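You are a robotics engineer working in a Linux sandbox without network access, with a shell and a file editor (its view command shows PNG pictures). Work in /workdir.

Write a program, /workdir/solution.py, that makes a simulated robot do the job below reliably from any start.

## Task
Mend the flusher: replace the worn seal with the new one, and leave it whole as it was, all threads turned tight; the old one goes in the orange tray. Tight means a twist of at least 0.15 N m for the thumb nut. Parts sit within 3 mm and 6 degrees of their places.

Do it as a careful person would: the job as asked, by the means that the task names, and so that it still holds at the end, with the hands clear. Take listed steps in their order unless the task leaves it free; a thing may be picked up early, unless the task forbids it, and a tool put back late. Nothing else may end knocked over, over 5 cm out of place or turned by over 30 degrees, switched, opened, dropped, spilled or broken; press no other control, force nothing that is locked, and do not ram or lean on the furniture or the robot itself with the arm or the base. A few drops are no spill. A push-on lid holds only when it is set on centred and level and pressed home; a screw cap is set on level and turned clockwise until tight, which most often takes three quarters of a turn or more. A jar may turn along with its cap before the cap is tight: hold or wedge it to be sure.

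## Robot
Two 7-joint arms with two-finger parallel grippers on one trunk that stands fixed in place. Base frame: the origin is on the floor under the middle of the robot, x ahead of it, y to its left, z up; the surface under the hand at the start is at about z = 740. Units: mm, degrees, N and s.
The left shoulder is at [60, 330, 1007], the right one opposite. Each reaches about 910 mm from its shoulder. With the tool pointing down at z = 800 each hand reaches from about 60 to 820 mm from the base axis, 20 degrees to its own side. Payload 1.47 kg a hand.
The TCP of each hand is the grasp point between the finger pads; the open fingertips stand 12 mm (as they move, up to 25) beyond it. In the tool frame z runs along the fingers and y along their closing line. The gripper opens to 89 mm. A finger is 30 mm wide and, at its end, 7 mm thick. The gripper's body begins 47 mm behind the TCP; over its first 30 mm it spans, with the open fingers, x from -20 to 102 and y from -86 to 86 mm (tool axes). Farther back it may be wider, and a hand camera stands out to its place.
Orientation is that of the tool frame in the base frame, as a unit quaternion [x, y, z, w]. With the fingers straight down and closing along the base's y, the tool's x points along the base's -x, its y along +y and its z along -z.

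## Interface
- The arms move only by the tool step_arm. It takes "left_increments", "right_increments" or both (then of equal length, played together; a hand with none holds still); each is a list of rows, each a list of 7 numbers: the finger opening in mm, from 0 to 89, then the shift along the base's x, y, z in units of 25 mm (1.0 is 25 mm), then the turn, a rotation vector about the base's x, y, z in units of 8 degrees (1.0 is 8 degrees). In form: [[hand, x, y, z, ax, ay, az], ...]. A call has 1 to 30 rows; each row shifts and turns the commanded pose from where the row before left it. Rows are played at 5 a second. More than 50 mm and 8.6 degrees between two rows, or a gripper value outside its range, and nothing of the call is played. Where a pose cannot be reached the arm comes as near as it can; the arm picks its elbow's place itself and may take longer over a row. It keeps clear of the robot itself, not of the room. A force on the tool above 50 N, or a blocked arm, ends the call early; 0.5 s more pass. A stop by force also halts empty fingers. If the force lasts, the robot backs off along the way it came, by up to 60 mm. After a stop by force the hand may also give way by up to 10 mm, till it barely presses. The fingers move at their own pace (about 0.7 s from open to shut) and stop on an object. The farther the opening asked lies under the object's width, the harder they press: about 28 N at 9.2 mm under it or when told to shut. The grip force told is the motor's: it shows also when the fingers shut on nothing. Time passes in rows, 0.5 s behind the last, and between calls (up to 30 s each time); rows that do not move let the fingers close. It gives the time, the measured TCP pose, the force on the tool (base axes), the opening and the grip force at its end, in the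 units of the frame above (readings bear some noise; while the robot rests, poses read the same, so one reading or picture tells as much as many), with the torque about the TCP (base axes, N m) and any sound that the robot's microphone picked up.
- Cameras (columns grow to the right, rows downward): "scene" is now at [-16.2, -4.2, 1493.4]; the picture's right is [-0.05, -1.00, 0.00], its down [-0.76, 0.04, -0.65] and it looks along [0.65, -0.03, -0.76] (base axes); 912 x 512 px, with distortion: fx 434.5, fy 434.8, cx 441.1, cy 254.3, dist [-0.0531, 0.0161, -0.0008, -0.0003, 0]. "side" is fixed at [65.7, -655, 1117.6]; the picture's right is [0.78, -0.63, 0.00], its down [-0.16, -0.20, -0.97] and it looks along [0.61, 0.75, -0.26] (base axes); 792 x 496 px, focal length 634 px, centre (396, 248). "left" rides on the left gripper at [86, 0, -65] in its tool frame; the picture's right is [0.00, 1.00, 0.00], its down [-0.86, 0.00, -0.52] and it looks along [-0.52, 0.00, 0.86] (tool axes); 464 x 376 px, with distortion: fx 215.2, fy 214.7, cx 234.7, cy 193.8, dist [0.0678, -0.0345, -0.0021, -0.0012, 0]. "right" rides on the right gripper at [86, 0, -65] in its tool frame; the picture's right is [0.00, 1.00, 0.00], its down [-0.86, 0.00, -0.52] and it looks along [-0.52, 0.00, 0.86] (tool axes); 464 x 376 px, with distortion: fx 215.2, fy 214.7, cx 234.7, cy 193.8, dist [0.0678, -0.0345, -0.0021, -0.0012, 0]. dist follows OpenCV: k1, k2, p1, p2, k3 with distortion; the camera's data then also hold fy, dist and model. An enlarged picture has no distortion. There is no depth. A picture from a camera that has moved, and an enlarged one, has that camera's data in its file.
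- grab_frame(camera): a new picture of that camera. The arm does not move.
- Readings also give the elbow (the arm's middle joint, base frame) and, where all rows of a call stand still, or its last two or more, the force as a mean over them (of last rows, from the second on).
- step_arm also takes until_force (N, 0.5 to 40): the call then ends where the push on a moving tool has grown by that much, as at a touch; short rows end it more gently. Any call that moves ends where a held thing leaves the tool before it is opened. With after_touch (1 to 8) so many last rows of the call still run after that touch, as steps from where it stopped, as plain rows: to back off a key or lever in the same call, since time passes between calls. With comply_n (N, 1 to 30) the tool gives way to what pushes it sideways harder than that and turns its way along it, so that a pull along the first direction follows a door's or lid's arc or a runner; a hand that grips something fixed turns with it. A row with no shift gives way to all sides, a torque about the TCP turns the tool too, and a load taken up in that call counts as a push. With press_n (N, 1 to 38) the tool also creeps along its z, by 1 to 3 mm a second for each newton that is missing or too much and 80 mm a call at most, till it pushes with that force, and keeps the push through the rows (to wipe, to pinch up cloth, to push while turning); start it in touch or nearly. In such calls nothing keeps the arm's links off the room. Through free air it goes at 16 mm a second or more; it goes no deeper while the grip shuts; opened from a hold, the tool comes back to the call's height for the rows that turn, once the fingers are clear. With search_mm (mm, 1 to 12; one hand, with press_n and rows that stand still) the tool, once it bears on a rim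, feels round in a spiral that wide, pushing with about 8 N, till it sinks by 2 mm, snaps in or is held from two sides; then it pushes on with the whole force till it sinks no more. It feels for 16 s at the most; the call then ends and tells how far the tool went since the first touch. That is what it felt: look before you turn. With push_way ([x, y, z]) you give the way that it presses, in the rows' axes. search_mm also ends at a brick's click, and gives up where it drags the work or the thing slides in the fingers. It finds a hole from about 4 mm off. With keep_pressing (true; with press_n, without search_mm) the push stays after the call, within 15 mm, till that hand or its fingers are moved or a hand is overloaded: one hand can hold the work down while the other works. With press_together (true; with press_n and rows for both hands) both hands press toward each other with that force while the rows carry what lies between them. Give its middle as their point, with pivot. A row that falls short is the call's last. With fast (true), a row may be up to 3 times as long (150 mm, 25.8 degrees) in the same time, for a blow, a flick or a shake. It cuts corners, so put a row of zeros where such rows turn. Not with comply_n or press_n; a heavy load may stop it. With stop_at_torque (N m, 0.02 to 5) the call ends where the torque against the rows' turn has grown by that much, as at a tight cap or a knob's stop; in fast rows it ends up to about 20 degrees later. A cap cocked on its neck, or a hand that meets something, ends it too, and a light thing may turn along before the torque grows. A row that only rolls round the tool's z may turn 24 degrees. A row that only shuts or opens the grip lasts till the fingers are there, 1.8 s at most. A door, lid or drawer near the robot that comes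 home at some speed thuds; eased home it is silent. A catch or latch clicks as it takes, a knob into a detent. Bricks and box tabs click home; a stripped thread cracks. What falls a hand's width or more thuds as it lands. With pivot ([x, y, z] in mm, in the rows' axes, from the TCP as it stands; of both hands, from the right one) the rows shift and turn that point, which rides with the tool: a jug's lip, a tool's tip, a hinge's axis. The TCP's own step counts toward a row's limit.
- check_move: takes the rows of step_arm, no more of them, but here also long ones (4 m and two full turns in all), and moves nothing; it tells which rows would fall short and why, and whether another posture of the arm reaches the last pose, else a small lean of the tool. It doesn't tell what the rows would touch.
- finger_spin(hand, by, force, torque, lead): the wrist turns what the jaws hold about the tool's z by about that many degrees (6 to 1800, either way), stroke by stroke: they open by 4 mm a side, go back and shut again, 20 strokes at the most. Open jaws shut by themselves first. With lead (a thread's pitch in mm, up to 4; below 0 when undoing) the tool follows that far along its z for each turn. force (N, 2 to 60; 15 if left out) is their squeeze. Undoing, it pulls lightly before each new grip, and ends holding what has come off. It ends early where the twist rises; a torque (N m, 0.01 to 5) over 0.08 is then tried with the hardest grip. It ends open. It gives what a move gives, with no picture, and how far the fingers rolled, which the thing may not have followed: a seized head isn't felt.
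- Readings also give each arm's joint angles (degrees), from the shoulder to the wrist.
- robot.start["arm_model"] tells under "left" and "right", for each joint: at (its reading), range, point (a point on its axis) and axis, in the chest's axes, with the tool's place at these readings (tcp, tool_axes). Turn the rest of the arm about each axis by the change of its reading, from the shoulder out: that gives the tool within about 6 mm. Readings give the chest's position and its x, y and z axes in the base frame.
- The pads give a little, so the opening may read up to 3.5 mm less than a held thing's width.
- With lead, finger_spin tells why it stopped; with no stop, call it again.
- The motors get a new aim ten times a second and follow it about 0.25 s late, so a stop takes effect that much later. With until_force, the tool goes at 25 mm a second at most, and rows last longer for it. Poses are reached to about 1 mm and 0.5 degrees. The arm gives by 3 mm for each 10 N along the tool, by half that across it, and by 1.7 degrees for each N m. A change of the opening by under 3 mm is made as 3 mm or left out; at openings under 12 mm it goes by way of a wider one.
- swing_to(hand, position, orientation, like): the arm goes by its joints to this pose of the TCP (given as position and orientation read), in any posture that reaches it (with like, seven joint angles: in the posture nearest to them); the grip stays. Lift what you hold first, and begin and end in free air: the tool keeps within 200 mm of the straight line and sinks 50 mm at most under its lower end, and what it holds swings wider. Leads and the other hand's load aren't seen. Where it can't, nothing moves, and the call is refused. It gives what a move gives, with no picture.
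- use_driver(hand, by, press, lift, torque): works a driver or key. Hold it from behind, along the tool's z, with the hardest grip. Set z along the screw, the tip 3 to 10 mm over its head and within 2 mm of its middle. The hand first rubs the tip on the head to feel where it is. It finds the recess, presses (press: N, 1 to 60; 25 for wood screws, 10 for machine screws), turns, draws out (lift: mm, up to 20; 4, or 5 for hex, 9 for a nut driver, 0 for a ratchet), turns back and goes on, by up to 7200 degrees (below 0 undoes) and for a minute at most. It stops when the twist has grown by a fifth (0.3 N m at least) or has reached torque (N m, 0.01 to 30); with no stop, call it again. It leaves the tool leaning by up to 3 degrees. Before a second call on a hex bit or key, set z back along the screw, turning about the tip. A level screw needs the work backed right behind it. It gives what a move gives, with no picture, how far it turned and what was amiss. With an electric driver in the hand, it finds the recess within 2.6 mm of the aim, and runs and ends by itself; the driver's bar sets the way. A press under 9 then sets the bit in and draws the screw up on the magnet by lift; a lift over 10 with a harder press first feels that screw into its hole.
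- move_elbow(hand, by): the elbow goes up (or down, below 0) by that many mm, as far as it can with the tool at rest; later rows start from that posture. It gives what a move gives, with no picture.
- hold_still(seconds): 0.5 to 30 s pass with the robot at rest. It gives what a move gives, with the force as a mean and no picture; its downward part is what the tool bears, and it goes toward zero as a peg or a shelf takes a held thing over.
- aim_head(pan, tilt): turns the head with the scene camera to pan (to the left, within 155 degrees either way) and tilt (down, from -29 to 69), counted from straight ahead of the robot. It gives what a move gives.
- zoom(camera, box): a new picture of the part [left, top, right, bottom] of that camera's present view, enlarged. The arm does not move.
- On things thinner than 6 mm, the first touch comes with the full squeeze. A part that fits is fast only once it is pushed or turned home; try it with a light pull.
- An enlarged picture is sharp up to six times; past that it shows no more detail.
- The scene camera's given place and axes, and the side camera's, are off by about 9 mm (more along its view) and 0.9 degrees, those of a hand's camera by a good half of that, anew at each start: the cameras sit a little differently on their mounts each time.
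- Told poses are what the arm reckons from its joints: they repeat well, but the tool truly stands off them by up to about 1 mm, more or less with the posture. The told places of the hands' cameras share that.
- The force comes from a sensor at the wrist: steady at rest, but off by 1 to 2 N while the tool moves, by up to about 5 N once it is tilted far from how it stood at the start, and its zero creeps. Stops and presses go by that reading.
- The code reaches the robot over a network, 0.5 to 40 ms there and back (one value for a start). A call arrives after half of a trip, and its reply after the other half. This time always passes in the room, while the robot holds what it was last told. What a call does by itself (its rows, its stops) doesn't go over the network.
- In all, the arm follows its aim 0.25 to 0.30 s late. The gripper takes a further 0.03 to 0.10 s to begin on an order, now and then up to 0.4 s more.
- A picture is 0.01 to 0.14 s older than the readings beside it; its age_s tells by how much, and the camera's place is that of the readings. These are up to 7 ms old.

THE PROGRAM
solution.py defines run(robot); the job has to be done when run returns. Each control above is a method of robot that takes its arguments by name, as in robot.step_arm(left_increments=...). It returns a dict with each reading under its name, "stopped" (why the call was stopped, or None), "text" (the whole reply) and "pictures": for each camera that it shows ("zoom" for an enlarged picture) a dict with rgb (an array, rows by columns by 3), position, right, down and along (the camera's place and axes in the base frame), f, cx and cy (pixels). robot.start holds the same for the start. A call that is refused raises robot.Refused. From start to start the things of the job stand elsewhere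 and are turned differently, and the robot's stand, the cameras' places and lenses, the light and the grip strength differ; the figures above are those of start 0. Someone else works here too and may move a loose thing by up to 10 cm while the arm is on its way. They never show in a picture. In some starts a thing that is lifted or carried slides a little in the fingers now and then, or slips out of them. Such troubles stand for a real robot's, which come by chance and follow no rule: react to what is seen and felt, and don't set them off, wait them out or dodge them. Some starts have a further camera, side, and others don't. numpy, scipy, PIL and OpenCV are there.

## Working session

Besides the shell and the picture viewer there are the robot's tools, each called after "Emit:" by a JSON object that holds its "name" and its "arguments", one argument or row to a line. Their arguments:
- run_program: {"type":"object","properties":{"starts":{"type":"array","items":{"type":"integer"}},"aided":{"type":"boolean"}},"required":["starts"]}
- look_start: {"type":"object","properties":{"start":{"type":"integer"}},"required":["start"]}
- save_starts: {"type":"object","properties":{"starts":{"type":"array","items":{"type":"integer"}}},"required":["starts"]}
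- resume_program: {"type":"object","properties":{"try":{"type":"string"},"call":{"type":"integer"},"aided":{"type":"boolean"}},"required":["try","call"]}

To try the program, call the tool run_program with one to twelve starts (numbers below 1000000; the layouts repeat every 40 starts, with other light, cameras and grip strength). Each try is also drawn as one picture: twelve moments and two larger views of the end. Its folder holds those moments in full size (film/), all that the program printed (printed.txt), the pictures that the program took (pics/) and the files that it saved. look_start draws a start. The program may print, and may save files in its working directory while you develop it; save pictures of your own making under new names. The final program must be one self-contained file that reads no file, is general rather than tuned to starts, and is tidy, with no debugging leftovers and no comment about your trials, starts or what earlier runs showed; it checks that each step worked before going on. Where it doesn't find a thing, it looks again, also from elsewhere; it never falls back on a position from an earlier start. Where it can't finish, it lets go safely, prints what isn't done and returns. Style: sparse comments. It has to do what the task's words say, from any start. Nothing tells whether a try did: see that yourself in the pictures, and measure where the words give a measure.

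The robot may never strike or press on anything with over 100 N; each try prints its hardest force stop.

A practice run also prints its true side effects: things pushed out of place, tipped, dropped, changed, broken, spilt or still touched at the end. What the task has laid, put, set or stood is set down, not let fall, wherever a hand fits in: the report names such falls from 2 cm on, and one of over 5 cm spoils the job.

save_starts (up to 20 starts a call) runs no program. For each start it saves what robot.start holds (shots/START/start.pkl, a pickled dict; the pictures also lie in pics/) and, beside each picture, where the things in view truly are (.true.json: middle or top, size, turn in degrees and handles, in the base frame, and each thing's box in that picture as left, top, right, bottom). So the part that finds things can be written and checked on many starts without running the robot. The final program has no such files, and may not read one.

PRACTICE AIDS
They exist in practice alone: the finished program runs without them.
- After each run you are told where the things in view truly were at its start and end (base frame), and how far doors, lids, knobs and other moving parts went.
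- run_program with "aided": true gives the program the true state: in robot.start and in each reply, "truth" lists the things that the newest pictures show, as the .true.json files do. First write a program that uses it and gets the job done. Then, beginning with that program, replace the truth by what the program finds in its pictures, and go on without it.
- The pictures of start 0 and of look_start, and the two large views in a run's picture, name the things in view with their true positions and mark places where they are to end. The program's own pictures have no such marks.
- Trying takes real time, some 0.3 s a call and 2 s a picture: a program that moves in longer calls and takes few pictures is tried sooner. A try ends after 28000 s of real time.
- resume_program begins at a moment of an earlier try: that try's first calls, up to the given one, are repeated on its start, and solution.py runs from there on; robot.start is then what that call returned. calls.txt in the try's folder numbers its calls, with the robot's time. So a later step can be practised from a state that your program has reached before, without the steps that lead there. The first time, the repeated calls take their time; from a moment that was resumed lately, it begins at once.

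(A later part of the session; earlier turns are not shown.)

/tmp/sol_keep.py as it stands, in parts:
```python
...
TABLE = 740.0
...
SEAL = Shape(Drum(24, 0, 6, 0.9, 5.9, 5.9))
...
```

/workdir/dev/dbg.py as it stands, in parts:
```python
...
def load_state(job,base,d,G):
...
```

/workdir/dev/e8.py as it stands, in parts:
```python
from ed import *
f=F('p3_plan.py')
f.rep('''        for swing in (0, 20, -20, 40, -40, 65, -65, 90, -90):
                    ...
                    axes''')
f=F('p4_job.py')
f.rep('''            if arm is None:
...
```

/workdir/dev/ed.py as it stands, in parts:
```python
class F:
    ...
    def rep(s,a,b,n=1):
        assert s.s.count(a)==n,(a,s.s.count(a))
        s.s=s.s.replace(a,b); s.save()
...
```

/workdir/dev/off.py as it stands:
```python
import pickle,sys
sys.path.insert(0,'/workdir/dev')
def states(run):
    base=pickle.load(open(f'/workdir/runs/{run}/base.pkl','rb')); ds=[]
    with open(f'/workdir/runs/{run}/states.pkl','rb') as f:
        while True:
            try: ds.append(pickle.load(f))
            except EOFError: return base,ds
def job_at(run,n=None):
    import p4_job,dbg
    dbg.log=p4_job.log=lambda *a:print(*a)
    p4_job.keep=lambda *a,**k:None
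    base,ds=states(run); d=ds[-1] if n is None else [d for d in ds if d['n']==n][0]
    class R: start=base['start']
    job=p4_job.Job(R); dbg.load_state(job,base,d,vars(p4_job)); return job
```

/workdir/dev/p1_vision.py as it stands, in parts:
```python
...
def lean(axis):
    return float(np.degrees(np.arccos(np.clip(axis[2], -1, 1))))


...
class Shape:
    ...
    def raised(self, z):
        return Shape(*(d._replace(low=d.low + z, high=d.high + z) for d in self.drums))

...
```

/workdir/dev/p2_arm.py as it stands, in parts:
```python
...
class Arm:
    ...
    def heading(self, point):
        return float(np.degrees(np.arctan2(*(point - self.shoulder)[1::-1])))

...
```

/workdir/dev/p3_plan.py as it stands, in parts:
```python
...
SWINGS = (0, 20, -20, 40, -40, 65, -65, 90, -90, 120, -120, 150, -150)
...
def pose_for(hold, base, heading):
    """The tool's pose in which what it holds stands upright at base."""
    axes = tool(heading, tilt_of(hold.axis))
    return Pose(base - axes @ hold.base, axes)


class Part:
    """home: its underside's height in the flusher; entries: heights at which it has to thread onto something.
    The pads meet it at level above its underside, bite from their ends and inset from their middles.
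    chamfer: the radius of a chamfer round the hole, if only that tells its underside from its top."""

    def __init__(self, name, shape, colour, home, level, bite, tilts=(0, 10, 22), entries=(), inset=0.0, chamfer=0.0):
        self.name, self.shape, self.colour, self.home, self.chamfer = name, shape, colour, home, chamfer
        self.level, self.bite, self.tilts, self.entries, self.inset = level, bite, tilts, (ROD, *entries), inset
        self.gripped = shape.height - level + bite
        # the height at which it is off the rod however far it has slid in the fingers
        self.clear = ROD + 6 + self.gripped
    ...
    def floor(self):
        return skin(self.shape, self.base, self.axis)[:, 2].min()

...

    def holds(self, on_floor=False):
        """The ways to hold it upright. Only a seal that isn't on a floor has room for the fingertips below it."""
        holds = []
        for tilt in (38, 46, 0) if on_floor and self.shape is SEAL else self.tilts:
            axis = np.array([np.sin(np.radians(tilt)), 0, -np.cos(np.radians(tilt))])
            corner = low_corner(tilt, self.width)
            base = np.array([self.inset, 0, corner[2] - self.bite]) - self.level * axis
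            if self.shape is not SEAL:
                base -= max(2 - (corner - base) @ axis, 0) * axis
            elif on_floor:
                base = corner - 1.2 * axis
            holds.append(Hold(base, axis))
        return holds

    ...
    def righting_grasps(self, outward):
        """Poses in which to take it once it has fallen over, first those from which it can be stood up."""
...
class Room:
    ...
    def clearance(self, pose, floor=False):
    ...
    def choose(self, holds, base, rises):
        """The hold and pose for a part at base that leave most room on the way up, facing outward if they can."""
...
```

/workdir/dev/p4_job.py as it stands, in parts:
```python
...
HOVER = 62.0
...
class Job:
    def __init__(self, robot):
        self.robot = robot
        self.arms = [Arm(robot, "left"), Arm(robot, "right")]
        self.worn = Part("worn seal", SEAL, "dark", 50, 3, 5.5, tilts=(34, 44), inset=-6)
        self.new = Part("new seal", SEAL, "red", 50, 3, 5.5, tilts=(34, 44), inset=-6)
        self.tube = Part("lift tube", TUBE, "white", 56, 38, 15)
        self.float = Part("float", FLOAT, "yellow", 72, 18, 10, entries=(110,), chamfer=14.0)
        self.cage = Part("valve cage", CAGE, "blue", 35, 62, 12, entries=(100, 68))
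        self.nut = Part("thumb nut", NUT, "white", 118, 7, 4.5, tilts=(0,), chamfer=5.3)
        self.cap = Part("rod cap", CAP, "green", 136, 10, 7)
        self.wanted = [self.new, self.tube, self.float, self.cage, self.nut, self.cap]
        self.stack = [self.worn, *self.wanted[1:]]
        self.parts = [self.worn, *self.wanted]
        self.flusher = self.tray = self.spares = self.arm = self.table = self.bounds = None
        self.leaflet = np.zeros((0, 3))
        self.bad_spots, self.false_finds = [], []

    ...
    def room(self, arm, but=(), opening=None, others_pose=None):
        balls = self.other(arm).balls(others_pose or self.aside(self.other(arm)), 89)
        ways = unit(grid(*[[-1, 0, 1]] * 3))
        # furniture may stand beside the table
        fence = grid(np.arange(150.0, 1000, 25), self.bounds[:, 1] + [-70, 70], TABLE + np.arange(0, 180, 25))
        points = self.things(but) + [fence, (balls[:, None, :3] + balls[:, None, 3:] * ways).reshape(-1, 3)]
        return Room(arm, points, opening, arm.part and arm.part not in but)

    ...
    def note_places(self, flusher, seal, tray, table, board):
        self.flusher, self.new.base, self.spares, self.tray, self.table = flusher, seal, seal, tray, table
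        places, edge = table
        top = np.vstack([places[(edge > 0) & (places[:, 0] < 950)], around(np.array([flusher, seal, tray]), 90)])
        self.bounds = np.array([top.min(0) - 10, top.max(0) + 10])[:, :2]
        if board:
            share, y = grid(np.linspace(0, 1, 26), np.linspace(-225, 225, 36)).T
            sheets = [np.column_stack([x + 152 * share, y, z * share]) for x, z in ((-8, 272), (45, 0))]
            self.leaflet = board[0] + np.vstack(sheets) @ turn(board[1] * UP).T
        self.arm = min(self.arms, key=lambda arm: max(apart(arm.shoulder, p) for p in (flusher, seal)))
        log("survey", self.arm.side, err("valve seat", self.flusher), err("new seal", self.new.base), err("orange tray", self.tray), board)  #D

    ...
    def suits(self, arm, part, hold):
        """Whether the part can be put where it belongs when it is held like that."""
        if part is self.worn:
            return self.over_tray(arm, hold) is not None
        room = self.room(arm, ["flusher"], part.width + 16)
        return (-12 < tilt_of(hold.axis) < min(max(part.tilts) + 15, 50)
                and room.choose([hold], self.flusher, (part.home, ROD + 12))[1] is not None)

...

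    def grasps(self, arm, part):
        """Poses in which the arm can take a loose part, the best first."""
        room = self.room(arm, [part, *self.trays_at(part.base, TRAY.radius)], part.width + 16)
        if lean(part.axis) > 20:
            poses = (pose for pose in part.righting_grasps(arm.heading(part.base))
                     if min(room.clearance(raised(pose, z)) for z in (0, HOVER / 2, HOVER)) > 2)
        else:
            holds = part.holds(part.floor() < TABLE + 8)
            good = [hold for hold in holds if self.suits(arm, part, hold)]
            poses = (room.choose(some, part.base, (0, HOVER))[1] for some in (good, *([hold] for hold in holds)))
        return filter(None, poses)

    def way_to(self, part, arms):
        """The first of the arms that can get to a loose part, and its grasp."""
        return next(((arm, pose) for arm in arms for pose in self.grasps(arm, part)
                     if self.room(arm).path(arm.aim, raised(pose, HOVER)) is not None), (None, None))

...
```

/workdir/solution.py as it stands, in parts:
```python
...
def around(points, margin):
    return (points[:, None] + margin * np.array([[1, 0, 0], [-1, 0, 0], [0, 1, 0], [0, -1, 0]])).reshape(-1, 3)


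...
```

View /workdir/runs/058_start333/film/11_1111s.png

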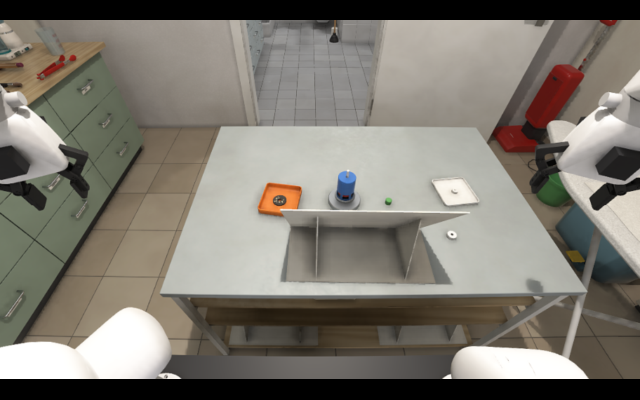

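```bash
cd /workdir/dev; mkdir -p bak10; cp p*.py bak10/; cat ed.py; cat > e9.py <<'E'
from ed import F
f=F('p4_job.py')
f.rep("self.bounds[:, 1] + [-70, 70], TABLE + np.arange(0, 180, 25))","self.bounds[:, 1] + [-30, 30], TABLE + np.arange(0, 230, 25))")
f.rep('''        if lean(part.axis) > 20:
            poses = (pose for pose in part.righting_grasps(arm.heading(part.base))
                     if min(room.clearance(raised(pose, z)) for z in (0, HOVER / 2, HOVER)) > 2)
        else:
            holds = part.holds(part.floor() < TABLE + 8)
            good = [hold for hold in holds if self.suits(arm, part, hold)]
            poses = (room.choose(some, part.base, (0, HOVER))[1] for some in (good, *([hold] for hold in holds)))
        return filter(None, poses)
''','''        if lean(part.axis) <= 20:
            holds = part.holds(part.floor() < TABLE + 8)
            good = [hold for hold in holds if self.suits(arm, part, hold)]
            choices = (good, *([hold] for hold in holds))
            yield from filter(None, (room.choose(some, part.base, (0, HOVER))[1] for some in choices))
        if lean(part.axis) > 20 or (anyhow and part.shape is not SEAL):
            yield from (pose for pose in part.righting_grasps(arm.heading(part.base))
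                        if min(room.clearance(raised(pose, z)) for z in (0, HOVER / 2, HOVER)) > 2)
''')
f.rep("def grasps(self, arm, part):","def grasps(self, arm, part, anyhow=False):")
f.rep('''        return next(((arm, pose) for arm in arms for pose in self.grasps(arm, part)
''','''        return next(((arm, pose) for anyhow in (False, True) for arm in arms for pose in self.grasps(arm, part, anyhow)
''')
E
cat dry.py | head -150
```

```text
class F:
    def __init__(s,name): s.name='/workdir/dev/'+name; s.s=open(s.name).read()
    def rep(s,a,b,n=1):
        assert s.s.count(a)==n,(a,s.s.count(a))
        s.s=s.s.replace(a,b); s.save()
    def block(s,start,end,new):
        i=s.s.index(start); j=s.s.index(end,i+1) if end else len(s.s)
        s.s=s.s[:i]+new+s.s[j:]; s.save()
    def save(s): open(s.name,'w').write(s.s)
"""Planning-only simulation with perfect perception and random mishaps."""
import sys,pickle,time,traceback
import p4_job,dbg,p2_arm,p3_plan
from p4_job import *
np.set_printoptions(precision=0,suppress=True,linewidth=200)
L=pickle.load(open('layouts.pkl','rb')); REAL=pickle.load(open('real.pkl','rb'))
class Refused(Exception): pass
def simulate(s,seed=0,mishaps=0.0,verbose=False):
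    lay=L[s%40]; rng=np.random.default_rng(seed*100+s); notes=[]; say=(lambda *a:print('   ',*a)) if verbose else (lambda *a:None)
    def note(*a): notes.append(' '.join(map(str,a))); say(*a)
    p3_plan.log=lambda *a:None; p4_job.log=lambda *a: note(*a) if a[0]=='TROUBLE' else None
    p4_job.save_state=lambda job:None; p4_job.keep=lambda *a,**k:None; p4_job.print=lambda *a:None
    class R: start=lay['start']
    R.Refused=Refused
    true={}; stats=dict(moves=0,length=0.0,low=99,picks=0)
    def drop(arm):
        part=arm.part; b=arm.held()[0]
        for _ in range(200):
            spot=at(b+rng.normal(0,35,3),TABLE); axes=part.tumbles(); axis=UP if not axes or rng.random()<(0.9 if part.shape is SEAL else 0.4) else axes[rng.integers(len(axes))]*(rng.choice([1,-1]) if part.chamfer else 1) if rng.random()<0.7 else -UP if part.shape is not SEAL else UP
            base=part.resting(spot,axis)
            if cKDTree(np.vstack(job.things())).query(skin(part.shape,base,axis))[0].min()>7 and spot[0]>310: break
        else: return
        true[part]=(base,axis); arm.width=0; note('drop',part.name,base,np.round(axis*10))
    class A(Arm):
        def play(self,goal,step,**o):
            n=np.linalg.norm(goal.place-self.aim.place); stats['moves']+=1; stats['length']+=n
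            if self.skeleton(goal)[2]<0: note('UNREACHABLE',goal.place)
            fell=self.part and n>60 and apart(goal.place,self.aim.place)>30 and rng.random()<mishaps
            if fell: self.told=between(self.aim,goal,rng.random()); drop(self)
            self.aim=self.told=goal; self.stopped=''
            self.check_hold(); return True
        def feel(self,goal,force=4,step=5):
            if self.part and apart(self.held()[0],job.flusher)>20:
                floor=TABLE+4*(apart(self.held()[0],job.tray)<50)
                z=skin(self.part.shape,goal.place+goal.axes@self.hold.base,goal.axes@self.hold.axis)[:,2].min()
                if z<floor-0.5: self.play(raised(goal,floor-z),1); return False
            if self.part and apart(self.held()[0],job.flusher)<20:
                z=(goal.place+goal.axes@self.hold.base)[2]-TABLE-self.part.home-THREAD*(self.part is job.nut)
                if z<-0.5: self.play(raised(goal,-z),1); return False
            return self.play(goal,step)
        def grip(self,opening): self.opening=self.width=float(np.clip(opening,0,89))
        def let_go(self,opening):
            if self.part: 
                b,a=self.held(); true[self.part]=(b,a if abs(a[2])<0.9 else UP*np.sign(a[2]))
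            Arm.let_go(self,opening)
        def lift_elbow(self): pass
        def can_follow(self,path): return path is not None
        def swing(self,goal): self.aim=self.told=goal; self.joints=np.array(self.easy_posture(goal)); self.fell_short=False
        def look(self,points=None): return 'view'
    p4_job.Arm=A
    class J(Job):
        def survey(self):
            for arm in self.arms: arm.swing(self.aside(arm))
            places=grid(np.arange(290,1100,20.0),np.arange(-700,700,20.0),[TABLE]); edge=np.minimum(places[:,0]-280,700-np.abs(places[:,1]))
            table,board=REAL.get(s,((places,edge),lay['board']))
            self.note_places(lay['flusher'],lay['seal'],lay['tray'],table,board)
            true[self.new]=(lay['seal'],UP)
        def calibrate(self,arm,shape,guess,axis=UP):
            top=skin(shape,guess,axis)[:,2].max(); n=0
            for swing,height in((0,80),(50,35),(-50,35),(0,35),(25,60)):
                pose=self.vantage(arm,at(guess,top+height),swing)
                if pose is not None and n<4: self.travel(arm,pose); n+=1
            if n>=3: arm.calibrated=True
            else: note('poor calibration',n)
            if arm is not self.arm: note('second arm')
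            return guess
        def close_on(self,arm,part,base,axis=UP):
            part.checked=True; arm.width=part.width; arm.opening=part.width-12; arm.part,arm.hold=part,part.held_at(arm.told,base,axis); stats['picks']+=1
            say('grip',arm.side,part.name,base,'tilt',round(tilt_of(UP@arm.told.axes)),'swing',round((heading_of(arm.told)-arm.heading(base)+180)%360-180))
        def sight_flusher(self,arm): return 'view'
        def sight_rod(self,arm): pass
        def feel_floor(self,arm,pose,part): self.reach_down(arm,pose,part)
        def on_rod(self,view,part): return self.flusher+part.home*UP if part not in true or apart(true[part][0],self.flusher)<10 else None
        def sight_hold(self,arm): return False
        def sight_part(self,arm,part,afresh=True):
            b,a=true[part]
            if apart(b,part.base)>30: part.lose(part.base); raise Lost('moved '+part.name)
            part.base,part.axis=b,a
        def spot_part(self,view,part,near,radius,axes,floors):
            if apart(true[part][0],near)<radius: part.base,part.axis=true[part]; return True
        def unscrew(self,pose): self.close_on(self.arm,self.nut,self.flusher+self.nut.home*UP)
        def press_cap(self): self.cap.fast=True
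        def tighten(self): self.over_part(self.arm,self.nut); self.nut.fast=True
        def set_down(self,arm,place):
            part=arm.part; Job.set_down(self,arm,place); say('down',arm.side,part.name,place,np.round(part.axis*10))
            if part is not self.worn and rng.random()<mishaps/2:
                for _ in range(50):
                    b=true[part][0]+at(rng.uniform(-70,70,2),0)
                    if cKDTree(np.vstack(self.things([part]))).query(skin(part.shape,b,true[part][1]))[0].min()>10 and b[0]>310:
                        true[part]=(b,true[part][1]); note('shifted',part.name,b); break
    job=J(R); p4_job.tray_in=lambda *a:(job.tray,True)
    t0=time.time(); end='ok'
    try: job.work()
    except Trouble as t:
        end='FAIL '+str(t)
        if verbose=='job': return job
    except Exception: end='CRASH '+traceback.format_exc()
    try: job.finish()
    except Exception: end+=' CRASH '+traceback.format_exc()
    return f"{s}/{seed} {end} picks {stats['picks']} len {stats['length']/1000:.0f} cpu {time.time()-t0:.0f} {[n for n in notes if not n.startswith(('TROUBLE','second'))][-3:] if end!='ok' or not mishaps else [n for n in notes if n.startswith(('TROUBLE','UNREACH','poor')) and 'left the' not in n and 'moved' not in n]}"
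if __name__=='__main__':
    from multiprocessing import Pool
    starts=eval(sys.argv[1]); mis=float(sys.argv[2]) if len(sys.argv)>2 else 0; seed=eval(sys.argv[3]) if len(sys.argv)>3 else 0
    if isinstance(starts,int): print(simulate(starts,seed,mis,True))
    else:
        with Pool(2) as p:
            for r in p.starmap(simulate,[(s,k,mis) for s in starts for k in ([seed] if isinstance(seed,int) else seed)],1): print(r[:520])
```

```bash
cd /workdir/dev; grep -n "^NUT\|^CAP\|^FLOAT\|^TUBE\|^CAGE\|^SEAL\|^SEAT" -A1 p1_vision.py; cat > t25.py <<'E'
import off,fk,numpy as np,pickle
from p4_job import *
np.set_printoptions(precision=0,suppress=True,linewidth=200)
job=off.job_at('058_start333',590)
base,ds=off.states('058_start333')
import dbg,p4_job
dbg.load_state(job,base,ds[-1],vars(p4_job))
nut=job.nut; print(nut.base,nut.axis)
for arm in job.arms:
  room=job.room(arm,[nut],nut.width+16)
  for tilt in (0,10,22,34,45,-15,-30):
    nut.tilts=(tilt,)
    h=nut.holds()[0]
    print(arm.side,tilt,[int(min(room.clearance(raised(pose_for(h,nut.base,arm.heading(nut.base)+s),z)) for z in (0,30,62))) for s in SWINGS])
E
PYTHONPATH=.:$PYTHONPATH python3 t25.py
```

```text
120:SEAT = Shape(Drum(56, 0, 18, 2), Drum(34.7, 31, 35), Drum(25.25, 35, 41, 1.7), Drum(16, 41, 50), Drum(4, 50, 146, 1.2))
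121:SEAL = Shape(Drum(24, 0, 6, 0.9, 5.9, 5.9))
122:TUBE = Shape(Drum(22, 0, 4, 0, 0, 4.9), Drum(16, 4, 16), Drum(12, 16, 54, 1.2, 4.9))
123:FLOAT = Shape(Drum(22, 0, 28, 2, 12.75, 12.75))
124:CAGE = Shape(Drum(29, 0, 83, 1.25, 4.8, 26))
125:NUT = Shape(Drum(14.6, 0, 12, 0.5, 4.6, 4.6))
126:CAP = Shape(Drum(11, 0, 17, 1.2, 0, 4.2))
127-
survey right at [ 657. -116.  740.] at [ 698. -524.  754.] at [654. 110. 744.] None
survey right at [ 657. -116.  740.] at [ 698. -524.  754.] at [654. 110. 744.] None
[ 506. -447.  740.] [0. 0. 1.]
left 0 [-100, -100, -100, -100, -100, -100, -100, -100, -100, -100, -100, -100, -100]
left 10 [-100, -100, -100, -100, -100, -100, -100, -100, -100, -100, -100, -100, -100]
left 22 [-100, -100, -100, -100, -100, -100, -100, -100, -100, -100, -100, -100, -100]
left 34 [-100, -100, -100, -100, -100, -100, -100, -100, -100, -100, -100, -100, -100]
left 45 [-100, -100, -100, -100, -100, -100, -100, -100, -100, -100, -100, -100, -100]
left -15 [-100, -100, -100, -100, -100, -100, -100, -100, -100, -100, -100, -100, -100]
left -30 [-100, -100, -100, -100, -100, -100, -100, -100, -100, -100, -100, -100, -100]
right 0 [-12, -12, -12, -12, -12, -12, -12, -12, -12, -22, -12, -16, -12]
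right 10 [-89, -78, -93, -63, -88, -8, -39, 9, -20, -11, -2, -4, 3]
right 22 [-128, -94, -146, -60, -126, 20, -53, 27, -23, 13, 0, 14, 2]
right 34 [-129, -83, -159, -39, -161, 40, -51, 40, -27, 39, -5, 39, 5]
right 45 [-100, -59, -130, 28, -122, 40, -53, 40, -30, 40, -11, 29, 8]
right -15 [18, 6, 33, 2, 40, 2, 40, -21, 26, -67, -21, -112, -77]
right -30 [8, 12, 8, -1, 20, -5, 40, -25, 40, -74, 30, -164, -68]
```

```bash
cd /workdir/dev; cat > e9.py <<'E'
from ed import F
f=F('p4_job.py')
f.rep("self.bounds[:, 1] + [-70, 70], TABLE + np.arange(0, 180, 25))","self.bounds[:, 1] + [-30, 30], TABLE + np.arange(0, 230, 25))")
f.rep("holds = part.holds(part.floor() < TABLE + 8)","holds = part.holds(part.floor() < TABLE + 8, cramped)")
f.rep("def grasps(self, arm, part):","def grasps(self, arm, part, cramped=False):")
f.rep('''        return next(((arm, pose) for arm in arms for pose in self.grasps(arm, part)
''','''        return next(((arm, pose) for cramped in (False, True) for arm in arms
                     for pose in self.grasps(arm, part, cramped)
''')
f.rep("tilts=(0,), chamfer=5.3)","tilts=(0,), inset=-7, chamfer=5.3)")
f=F('p3_plan.py')
f.rep("def holds(self, on_floor=False):","def holds(self, on_floor=False, cramped=False):")
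f.rep("        for tilt in (38, 46, 0) if on_floor and self.shape is SEAL else self.tilts:","        for tilt in (38, 46, 0) if on_floor and self.shape is SEAL else (22, 34) if cramped else self.tilts:")
f.rep("np.array([self.inset, 0, corner[2] - self.bite])","np.array([self.inset * (tilt > 0), 0, corner[2] - self.bite])")
f.rep("bite from their ends and inset from their middles.","bite from their ends and, if they lean, inset from their middles.")
E
PYTHONPATH=. python3 e9.py; time python3 dry.py "list(range(120,160))" | cut -c1-150
```

```text
120/0 ok picks 12 len 11 cpu 3 []
121/0 ok picks 12 len 11 cpu 4 []
122/0 ok picks 12 len 10 cpu 3 []
123/0 ok picks 12 len 12 cpu 2 []
124/0 ok picks 12 len 10 cpu 3 []
125/0 ok picks 12 len 10 cpu 2 []
126/0 ok picks 12 len 12 cpu 2 []
127/0 ok picks 12 len 11 cpu 2 []
128/0 ok picks 12 len 11 cpu 2 []
129/0 ok picks 12 len 11 cpu 3 []
130/0 ok picks 12 len 14 cpu 4 []
131/0 ok picks 12 len 10 cpu 3 []
132/0 ok picks 12 len 13 cpu 2 []
133/0 ok picks 12 len 14 cpu 3 []
134/0 ok picks 12 len 11 cpu 3 []
135/0 ok picks 12 len 11 cpu 2 []
136/0 ok picks 12 len 11 cpu 2 []
137/0 ok picks 12 len 11 cpu 2 []
138/0 ok picks 12 len 11 cpu 2 []
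139/0 ok picks 12 len 10 cpu 3 []
140/0 ok picks 12 len 11 cpu 3 []
141/0 ok picks 12 len 11 cpu 3 []
142/0 ok picks 12 len 11 cpu 3 []
143/0 ok picks 12 len 12 cpu 2 []
144/0 ok picks 12 len 10 cpu 3 []
145/0 ok picks 12 len 11 cpu 3 []
146/0 ok picks 12 len 11 cpu 2 []
147/0 ok picks 12 len 13 cpu 2 []
148/0 ok picks 12 len 11 cpu 3 []
149/0 ok picks 12 len 11 cpu 3 []
150/0 ok picks 12 len 10 cpu 4 []
151/0 ok picks 12 len 10 cpu 3 []
152/0 ok picks 12 len 11 cpu 3 []
153/0 ok picks 12 len 13 cpu 2 []
154/0 ok picks 12 len 15 cpu 4 []
155/0 ok picks 12 len 15 cpu 2 []
156/0 ok picks 12 len 11 cpu 2 []
157/0 ok picks 12 len 12 cpu 2 []
158/0 ok picks 12 len 15 cpu 3 []
159/0 ok picks 12 len 11 cpu 2 []
real	0m55.517s
user	1m49.122s
sys	0m0.240s
```

```bash
cd /workdir/dev; sed 's/^            true\[self.new\]=(lay\[.seal.\],UP)/            top=around(np.array([lay["flusher"],lay["seal"],lay["tray"]]),90); self.bounds[:,1]=[top[:,1].min()-10,top[:,1].max()+10]\n&/' dry.py > dry2.py; diff dry.py dry2.py; time python3 dry2.py "list(range(120,160))" | cut -c1-200 | grep -v "ok picks 12 .*\[\]"
```

```text
56a57
>             top=around(np.array([lay["flusher"],lay["seal"],lay["tray"]]),90); self.bounds[:,1]=[top[:,1].min()-10,top[:,1].max()+10]
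133/0 FAIL there is no room for the worn seal picks 6 len 6 cpu 37 []
real	1m19.056s
user	2m34.940s
sys	0m0.153s
```

```bash
cd /workdir/dev; cat t24.py; time PYTHONPATH=.:$PYTHONPATH python3 dry.py "list(range(120,160))" 0.12 "[0,1,2,3]" > dry_d.txt; grep -c " ok " dry_d.txt; grep -v " ok " dry_d.txt | cut -c1-260
```

```text
import dry,io,contextlib,pickle,p4_job
from p4_job import *
from multiprocessing import Pool
def one(s,seed):
    with contextlib.redirect_stdout(io.StringIO()) as out: job=dry.simulate(s,seed,0.12,'job')
    if isinstance(job,str): return job
    last=[l for l in out.getvalue().split('\n') if 'TROUBLE' in l][-1].strip()
    part=next((p for p in job.parts if p.name in last),None)
    if part is None or 'reach' not in last: return f'{s}/{seed} FAIL {last}'
    why=[]
    for p in job.loose():
        if p is part: continue
        b,p.base=p.base,None
        if job.way_to(part,job.arms)[0]: why.append(p.name)
        p.base=b
    for k in('flusher','leaflet','tray','spares'):
        b=getattr(job,k); setattr(job,k,b+[2000,0,0])
        if job.way_to(part,job.arms)[0]: why.append(k)
        setattr(job,k,b)
    gaps={k:round(cKDTree(v).query(skin(part.shape,part.base,part.axis))[0].min()) for k,v in(('fl',skin(job.built(),job.flusher)),('leaf',job.leaflet)) if len(v)}
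    return f'{s}/{seed} FAIL {last} lean {lean(part.axis):.0f} at {part.base.round()} {why} {gaps}'
if __name__=='__main__':
    with Pool(2) as p: R=p.starmap(one,[(s,k) for s in range(120,160) for k in range(4)],1)
    print(sum(' ok ' in r for r in R),len(R))
    for r in R:
        if ' ok ' not in r: print(r[:250])
147
124/1 FAIL the lift tube is out of reach picks 9 len 7 cpu 4 ['drop thumb nut [442. 175. 740.] [ 0.  0. 10.]', 'drop lift tube [409. 216. 762.] [-9. -3. -2.]', 'shifted lift tube [489. 614. 740.]']
127/3 FAIL the thumb nut is out of reach picks 15 len 14 cpu 4 ['drop float [556. 131. 762.] [10.  0.  0.]', 'drop worn seal [706.  77. 740.] [ 0.  0. 10.]', 'drop thumb nut [618. 137. 754.] [-3. 10.  0.]']
128/1 FAIL the lift tube is out of reach picks 9 len 8 cpu 3 ['drop lift tube [579. 186. 794.] [ -0.  -0. -10.]', 'drop lift tube [632. 217. 794.] [ -0.  -0. -10.]', 'drop lift tube [539. 473. 762.] [ -0. -10.  -2.]']
136/0 FAIL the worn seal is out of reach picks 6 len 7 cpu 1 ['drop rod cap [724. 243. 751.] [-7.  7.  0.]', 'drop worn seal [784. -29. 764.] [9. 5. 0.]']
136/3 FAIL the worn seal is out of reach picks 6 len 7 cpu 2 ['shifted valve cage [581. 112. 740.]', 'drop worn seal [821. -49. 764.] [7. 7. 0.]']
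137/0 FAIL the rod cap is out of reach picks 17 len 13 cpu 3 ['drop thumb nut [492. 280. 754.] [ 3. 10.  0.]', 'drop thumb nut [469. 205. 740.] [ 0.  0. 10.]', 'drop rod cap [342.  34. 751.] [-9.  5.  0.]']
142/0 FAIL the rod cap is out of reach picks 14 len 12 cpu 4 ['shifted valve cage [607. 260. 740.]', 'drop float [678.  61. 762.] [-9.  5.  0.]', 'drop float [531. -10. 762.] [-5. -9. -0.]']
143/3 FAIL the rod cap is out of reach picks 18 len 19 cpu 6 ['drop valve cage [630. 132. 740.] [ 0.  0. 10.]', 'shifted rod cap [395.  10. 740.]', 'drop rod cap [504. 261. 751.] [  3. -10.   0.]']
144/1 FAIL the rod cap is out of reach picks 18 len 16 cpu 5 ['drop float [431. 654. 740.] [ 0.  0. 10.]', 'drop float [414. 425. 768.] [ -0.  -0. -10.]', 'drop float [395. 618. 740.] [ 0.  0. 10.]']
144/2 FAIL the new seal is out of reach picks 9 len 8 cpu 3 ['drop new seal [559. 384. 764.] [7. 7. 0.]']
154/3 FAIL the lift tube had to be put down where it was picks 13 len 14 cpu 33 ['drop rod cap [ 611. -116.  740.] [ 0.  0. 10.]', 'drop lift tube [747. -93. 762.] [-8.  5. -2.]']
155/3 FAIL the thumb nut is out of reach picks 10 len 14 cpu 2 ['shifted rod cap [680.  -1. 740.]', 'drop thumb nut [ 721. -203.  755.] [ 9. -5. -0.]', 'drop lift tube [ 608. -247.  740.] [ 0.  0. 10.]']
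159/3 FAIL the lift tube is out of reach picks 8 len 7 cpu 2 ['drop lift tube [565. 159. 762.] [ 7. -7. -2.]']
real	5m30.770s
user	10m54.985s
sys	0m0.498s
```

```bash
cd /workdir/dev; PYTHONPATH=. python3 - <<'E'
from ed import F
f=F('p4_job.py')
f.rep("around(np.array([flusher, seal, tray]), 90)])","around(np.array([flusher, seal, tray]), 130)])")
E
sed -i 's/lay\["tray"\]\]),90)/lay["tray"]]),130)/' dry2.py; python3 dry2.py "list(range(120,160))" | cut -c1-200 | grep -v "ok picks 12 .*\[\]"; cat build.py; python3 build.py final; awk 'length>120{print FILENAME": "FNR": "length}' ../solution.py; wc ../solution.py; grep -n "#" ../solution.py; python3 -m pyflakes ../solution.py 2>&1 | head
```

```text
133/0 FAIL the work doesn't get on picks 59 len 20 cpu 23 []
"""build.py [final] | build.py resume RUN CALL [code]"""
import sys,re,pickle,zlib,base64
final='final' in sys.argv
out=[]
for f in ('p1_vision','p2_arm','p3_plan','p4_job'):
    for l in open(f'/workdir/dev/{f}.py').read().split('\n'):
        if re.match(r'from (p\d_\w+|dbg) import',l): continue
        if final and l.rstrip().endswith('#D'): continue
        out.append(l)
s='\n'.join(out)
s=re.sub(r'\n{4,}','\n\n\n',s)
if not final:
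    dbg=open('/workdir/dev/dbg.py').read()
    if 'resume' in sys.argv:
        from off import states
        items=[]
        for run,calls in zip(sys.argv[2].split('+'),sys.argv[3].split('+')):
            base,ds=states(run)
            items+=[(base,[d for d in ds if d['n']==int(c)][0],sys.argv[4] if len(sys.argv)>4 else '') for c in calls.split(',')]
        blob=base64.b64encode(zlib.compress(pickle.dumps(items))).decode()
        dbg=dbg.replace('RESUME=None',f'import pickle,zlib,base64\nRESUME=pickle.loads(zlib.decompress(base64.b64decode("{blob}")))')
    if 'hook' in sys.argv: dbg=dbg.replace('HOOK=None','HOOK='+repr(sys.argv[2].split(',')))
    s=s.replace('UP = np.array',dbg+'\nUP = np.array',1)
open('/workdir/solution.py','w').write(s.rstrip()+'\n')
compile(s,'solution.py','exec')
print(len(s.split('\n')),'lines')
1722 lines
 1721 10121 85312 ../solution.py
11:# how far the robot's own stand reaches ahead
54:# ---------------------------------------------------------------- shapes
56:# bore and mouth: the radii of the holes in its upper and its lower face
129:# ---------------------------------------------------------------- pictures
343:# ---------------------------------------------------------------- colours, tray, leaflet and table
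345:# lowest hue, highest hue, lowest saturation
444:# ---------------------------------------------------------------- arms
675:# ---------------------------------------------------------------- parts and paths
679:# the table, a tray, the boss in the spares tray
681:# turns of the hand from facing outward
726:        # the height at which it is off the rod however far it has slid in the fingers
827:                    # the fingertips mustn't stand out so far that it falls when it is put down
913:# ---------------------------------------------------------------- the job
973:        # furniture may stand beside the table
978:    # ------------------------------------------------------------ getting about
1036:    # ------------------------------------------------------------ finding things
1276:    # ------------------------------------------------------------ at the flusher
1470:    # ------------------------------------------------------------ on the table
1624:    # ------------------------------------------------------------ the order of work
python3.13: No module named pyflakes
```

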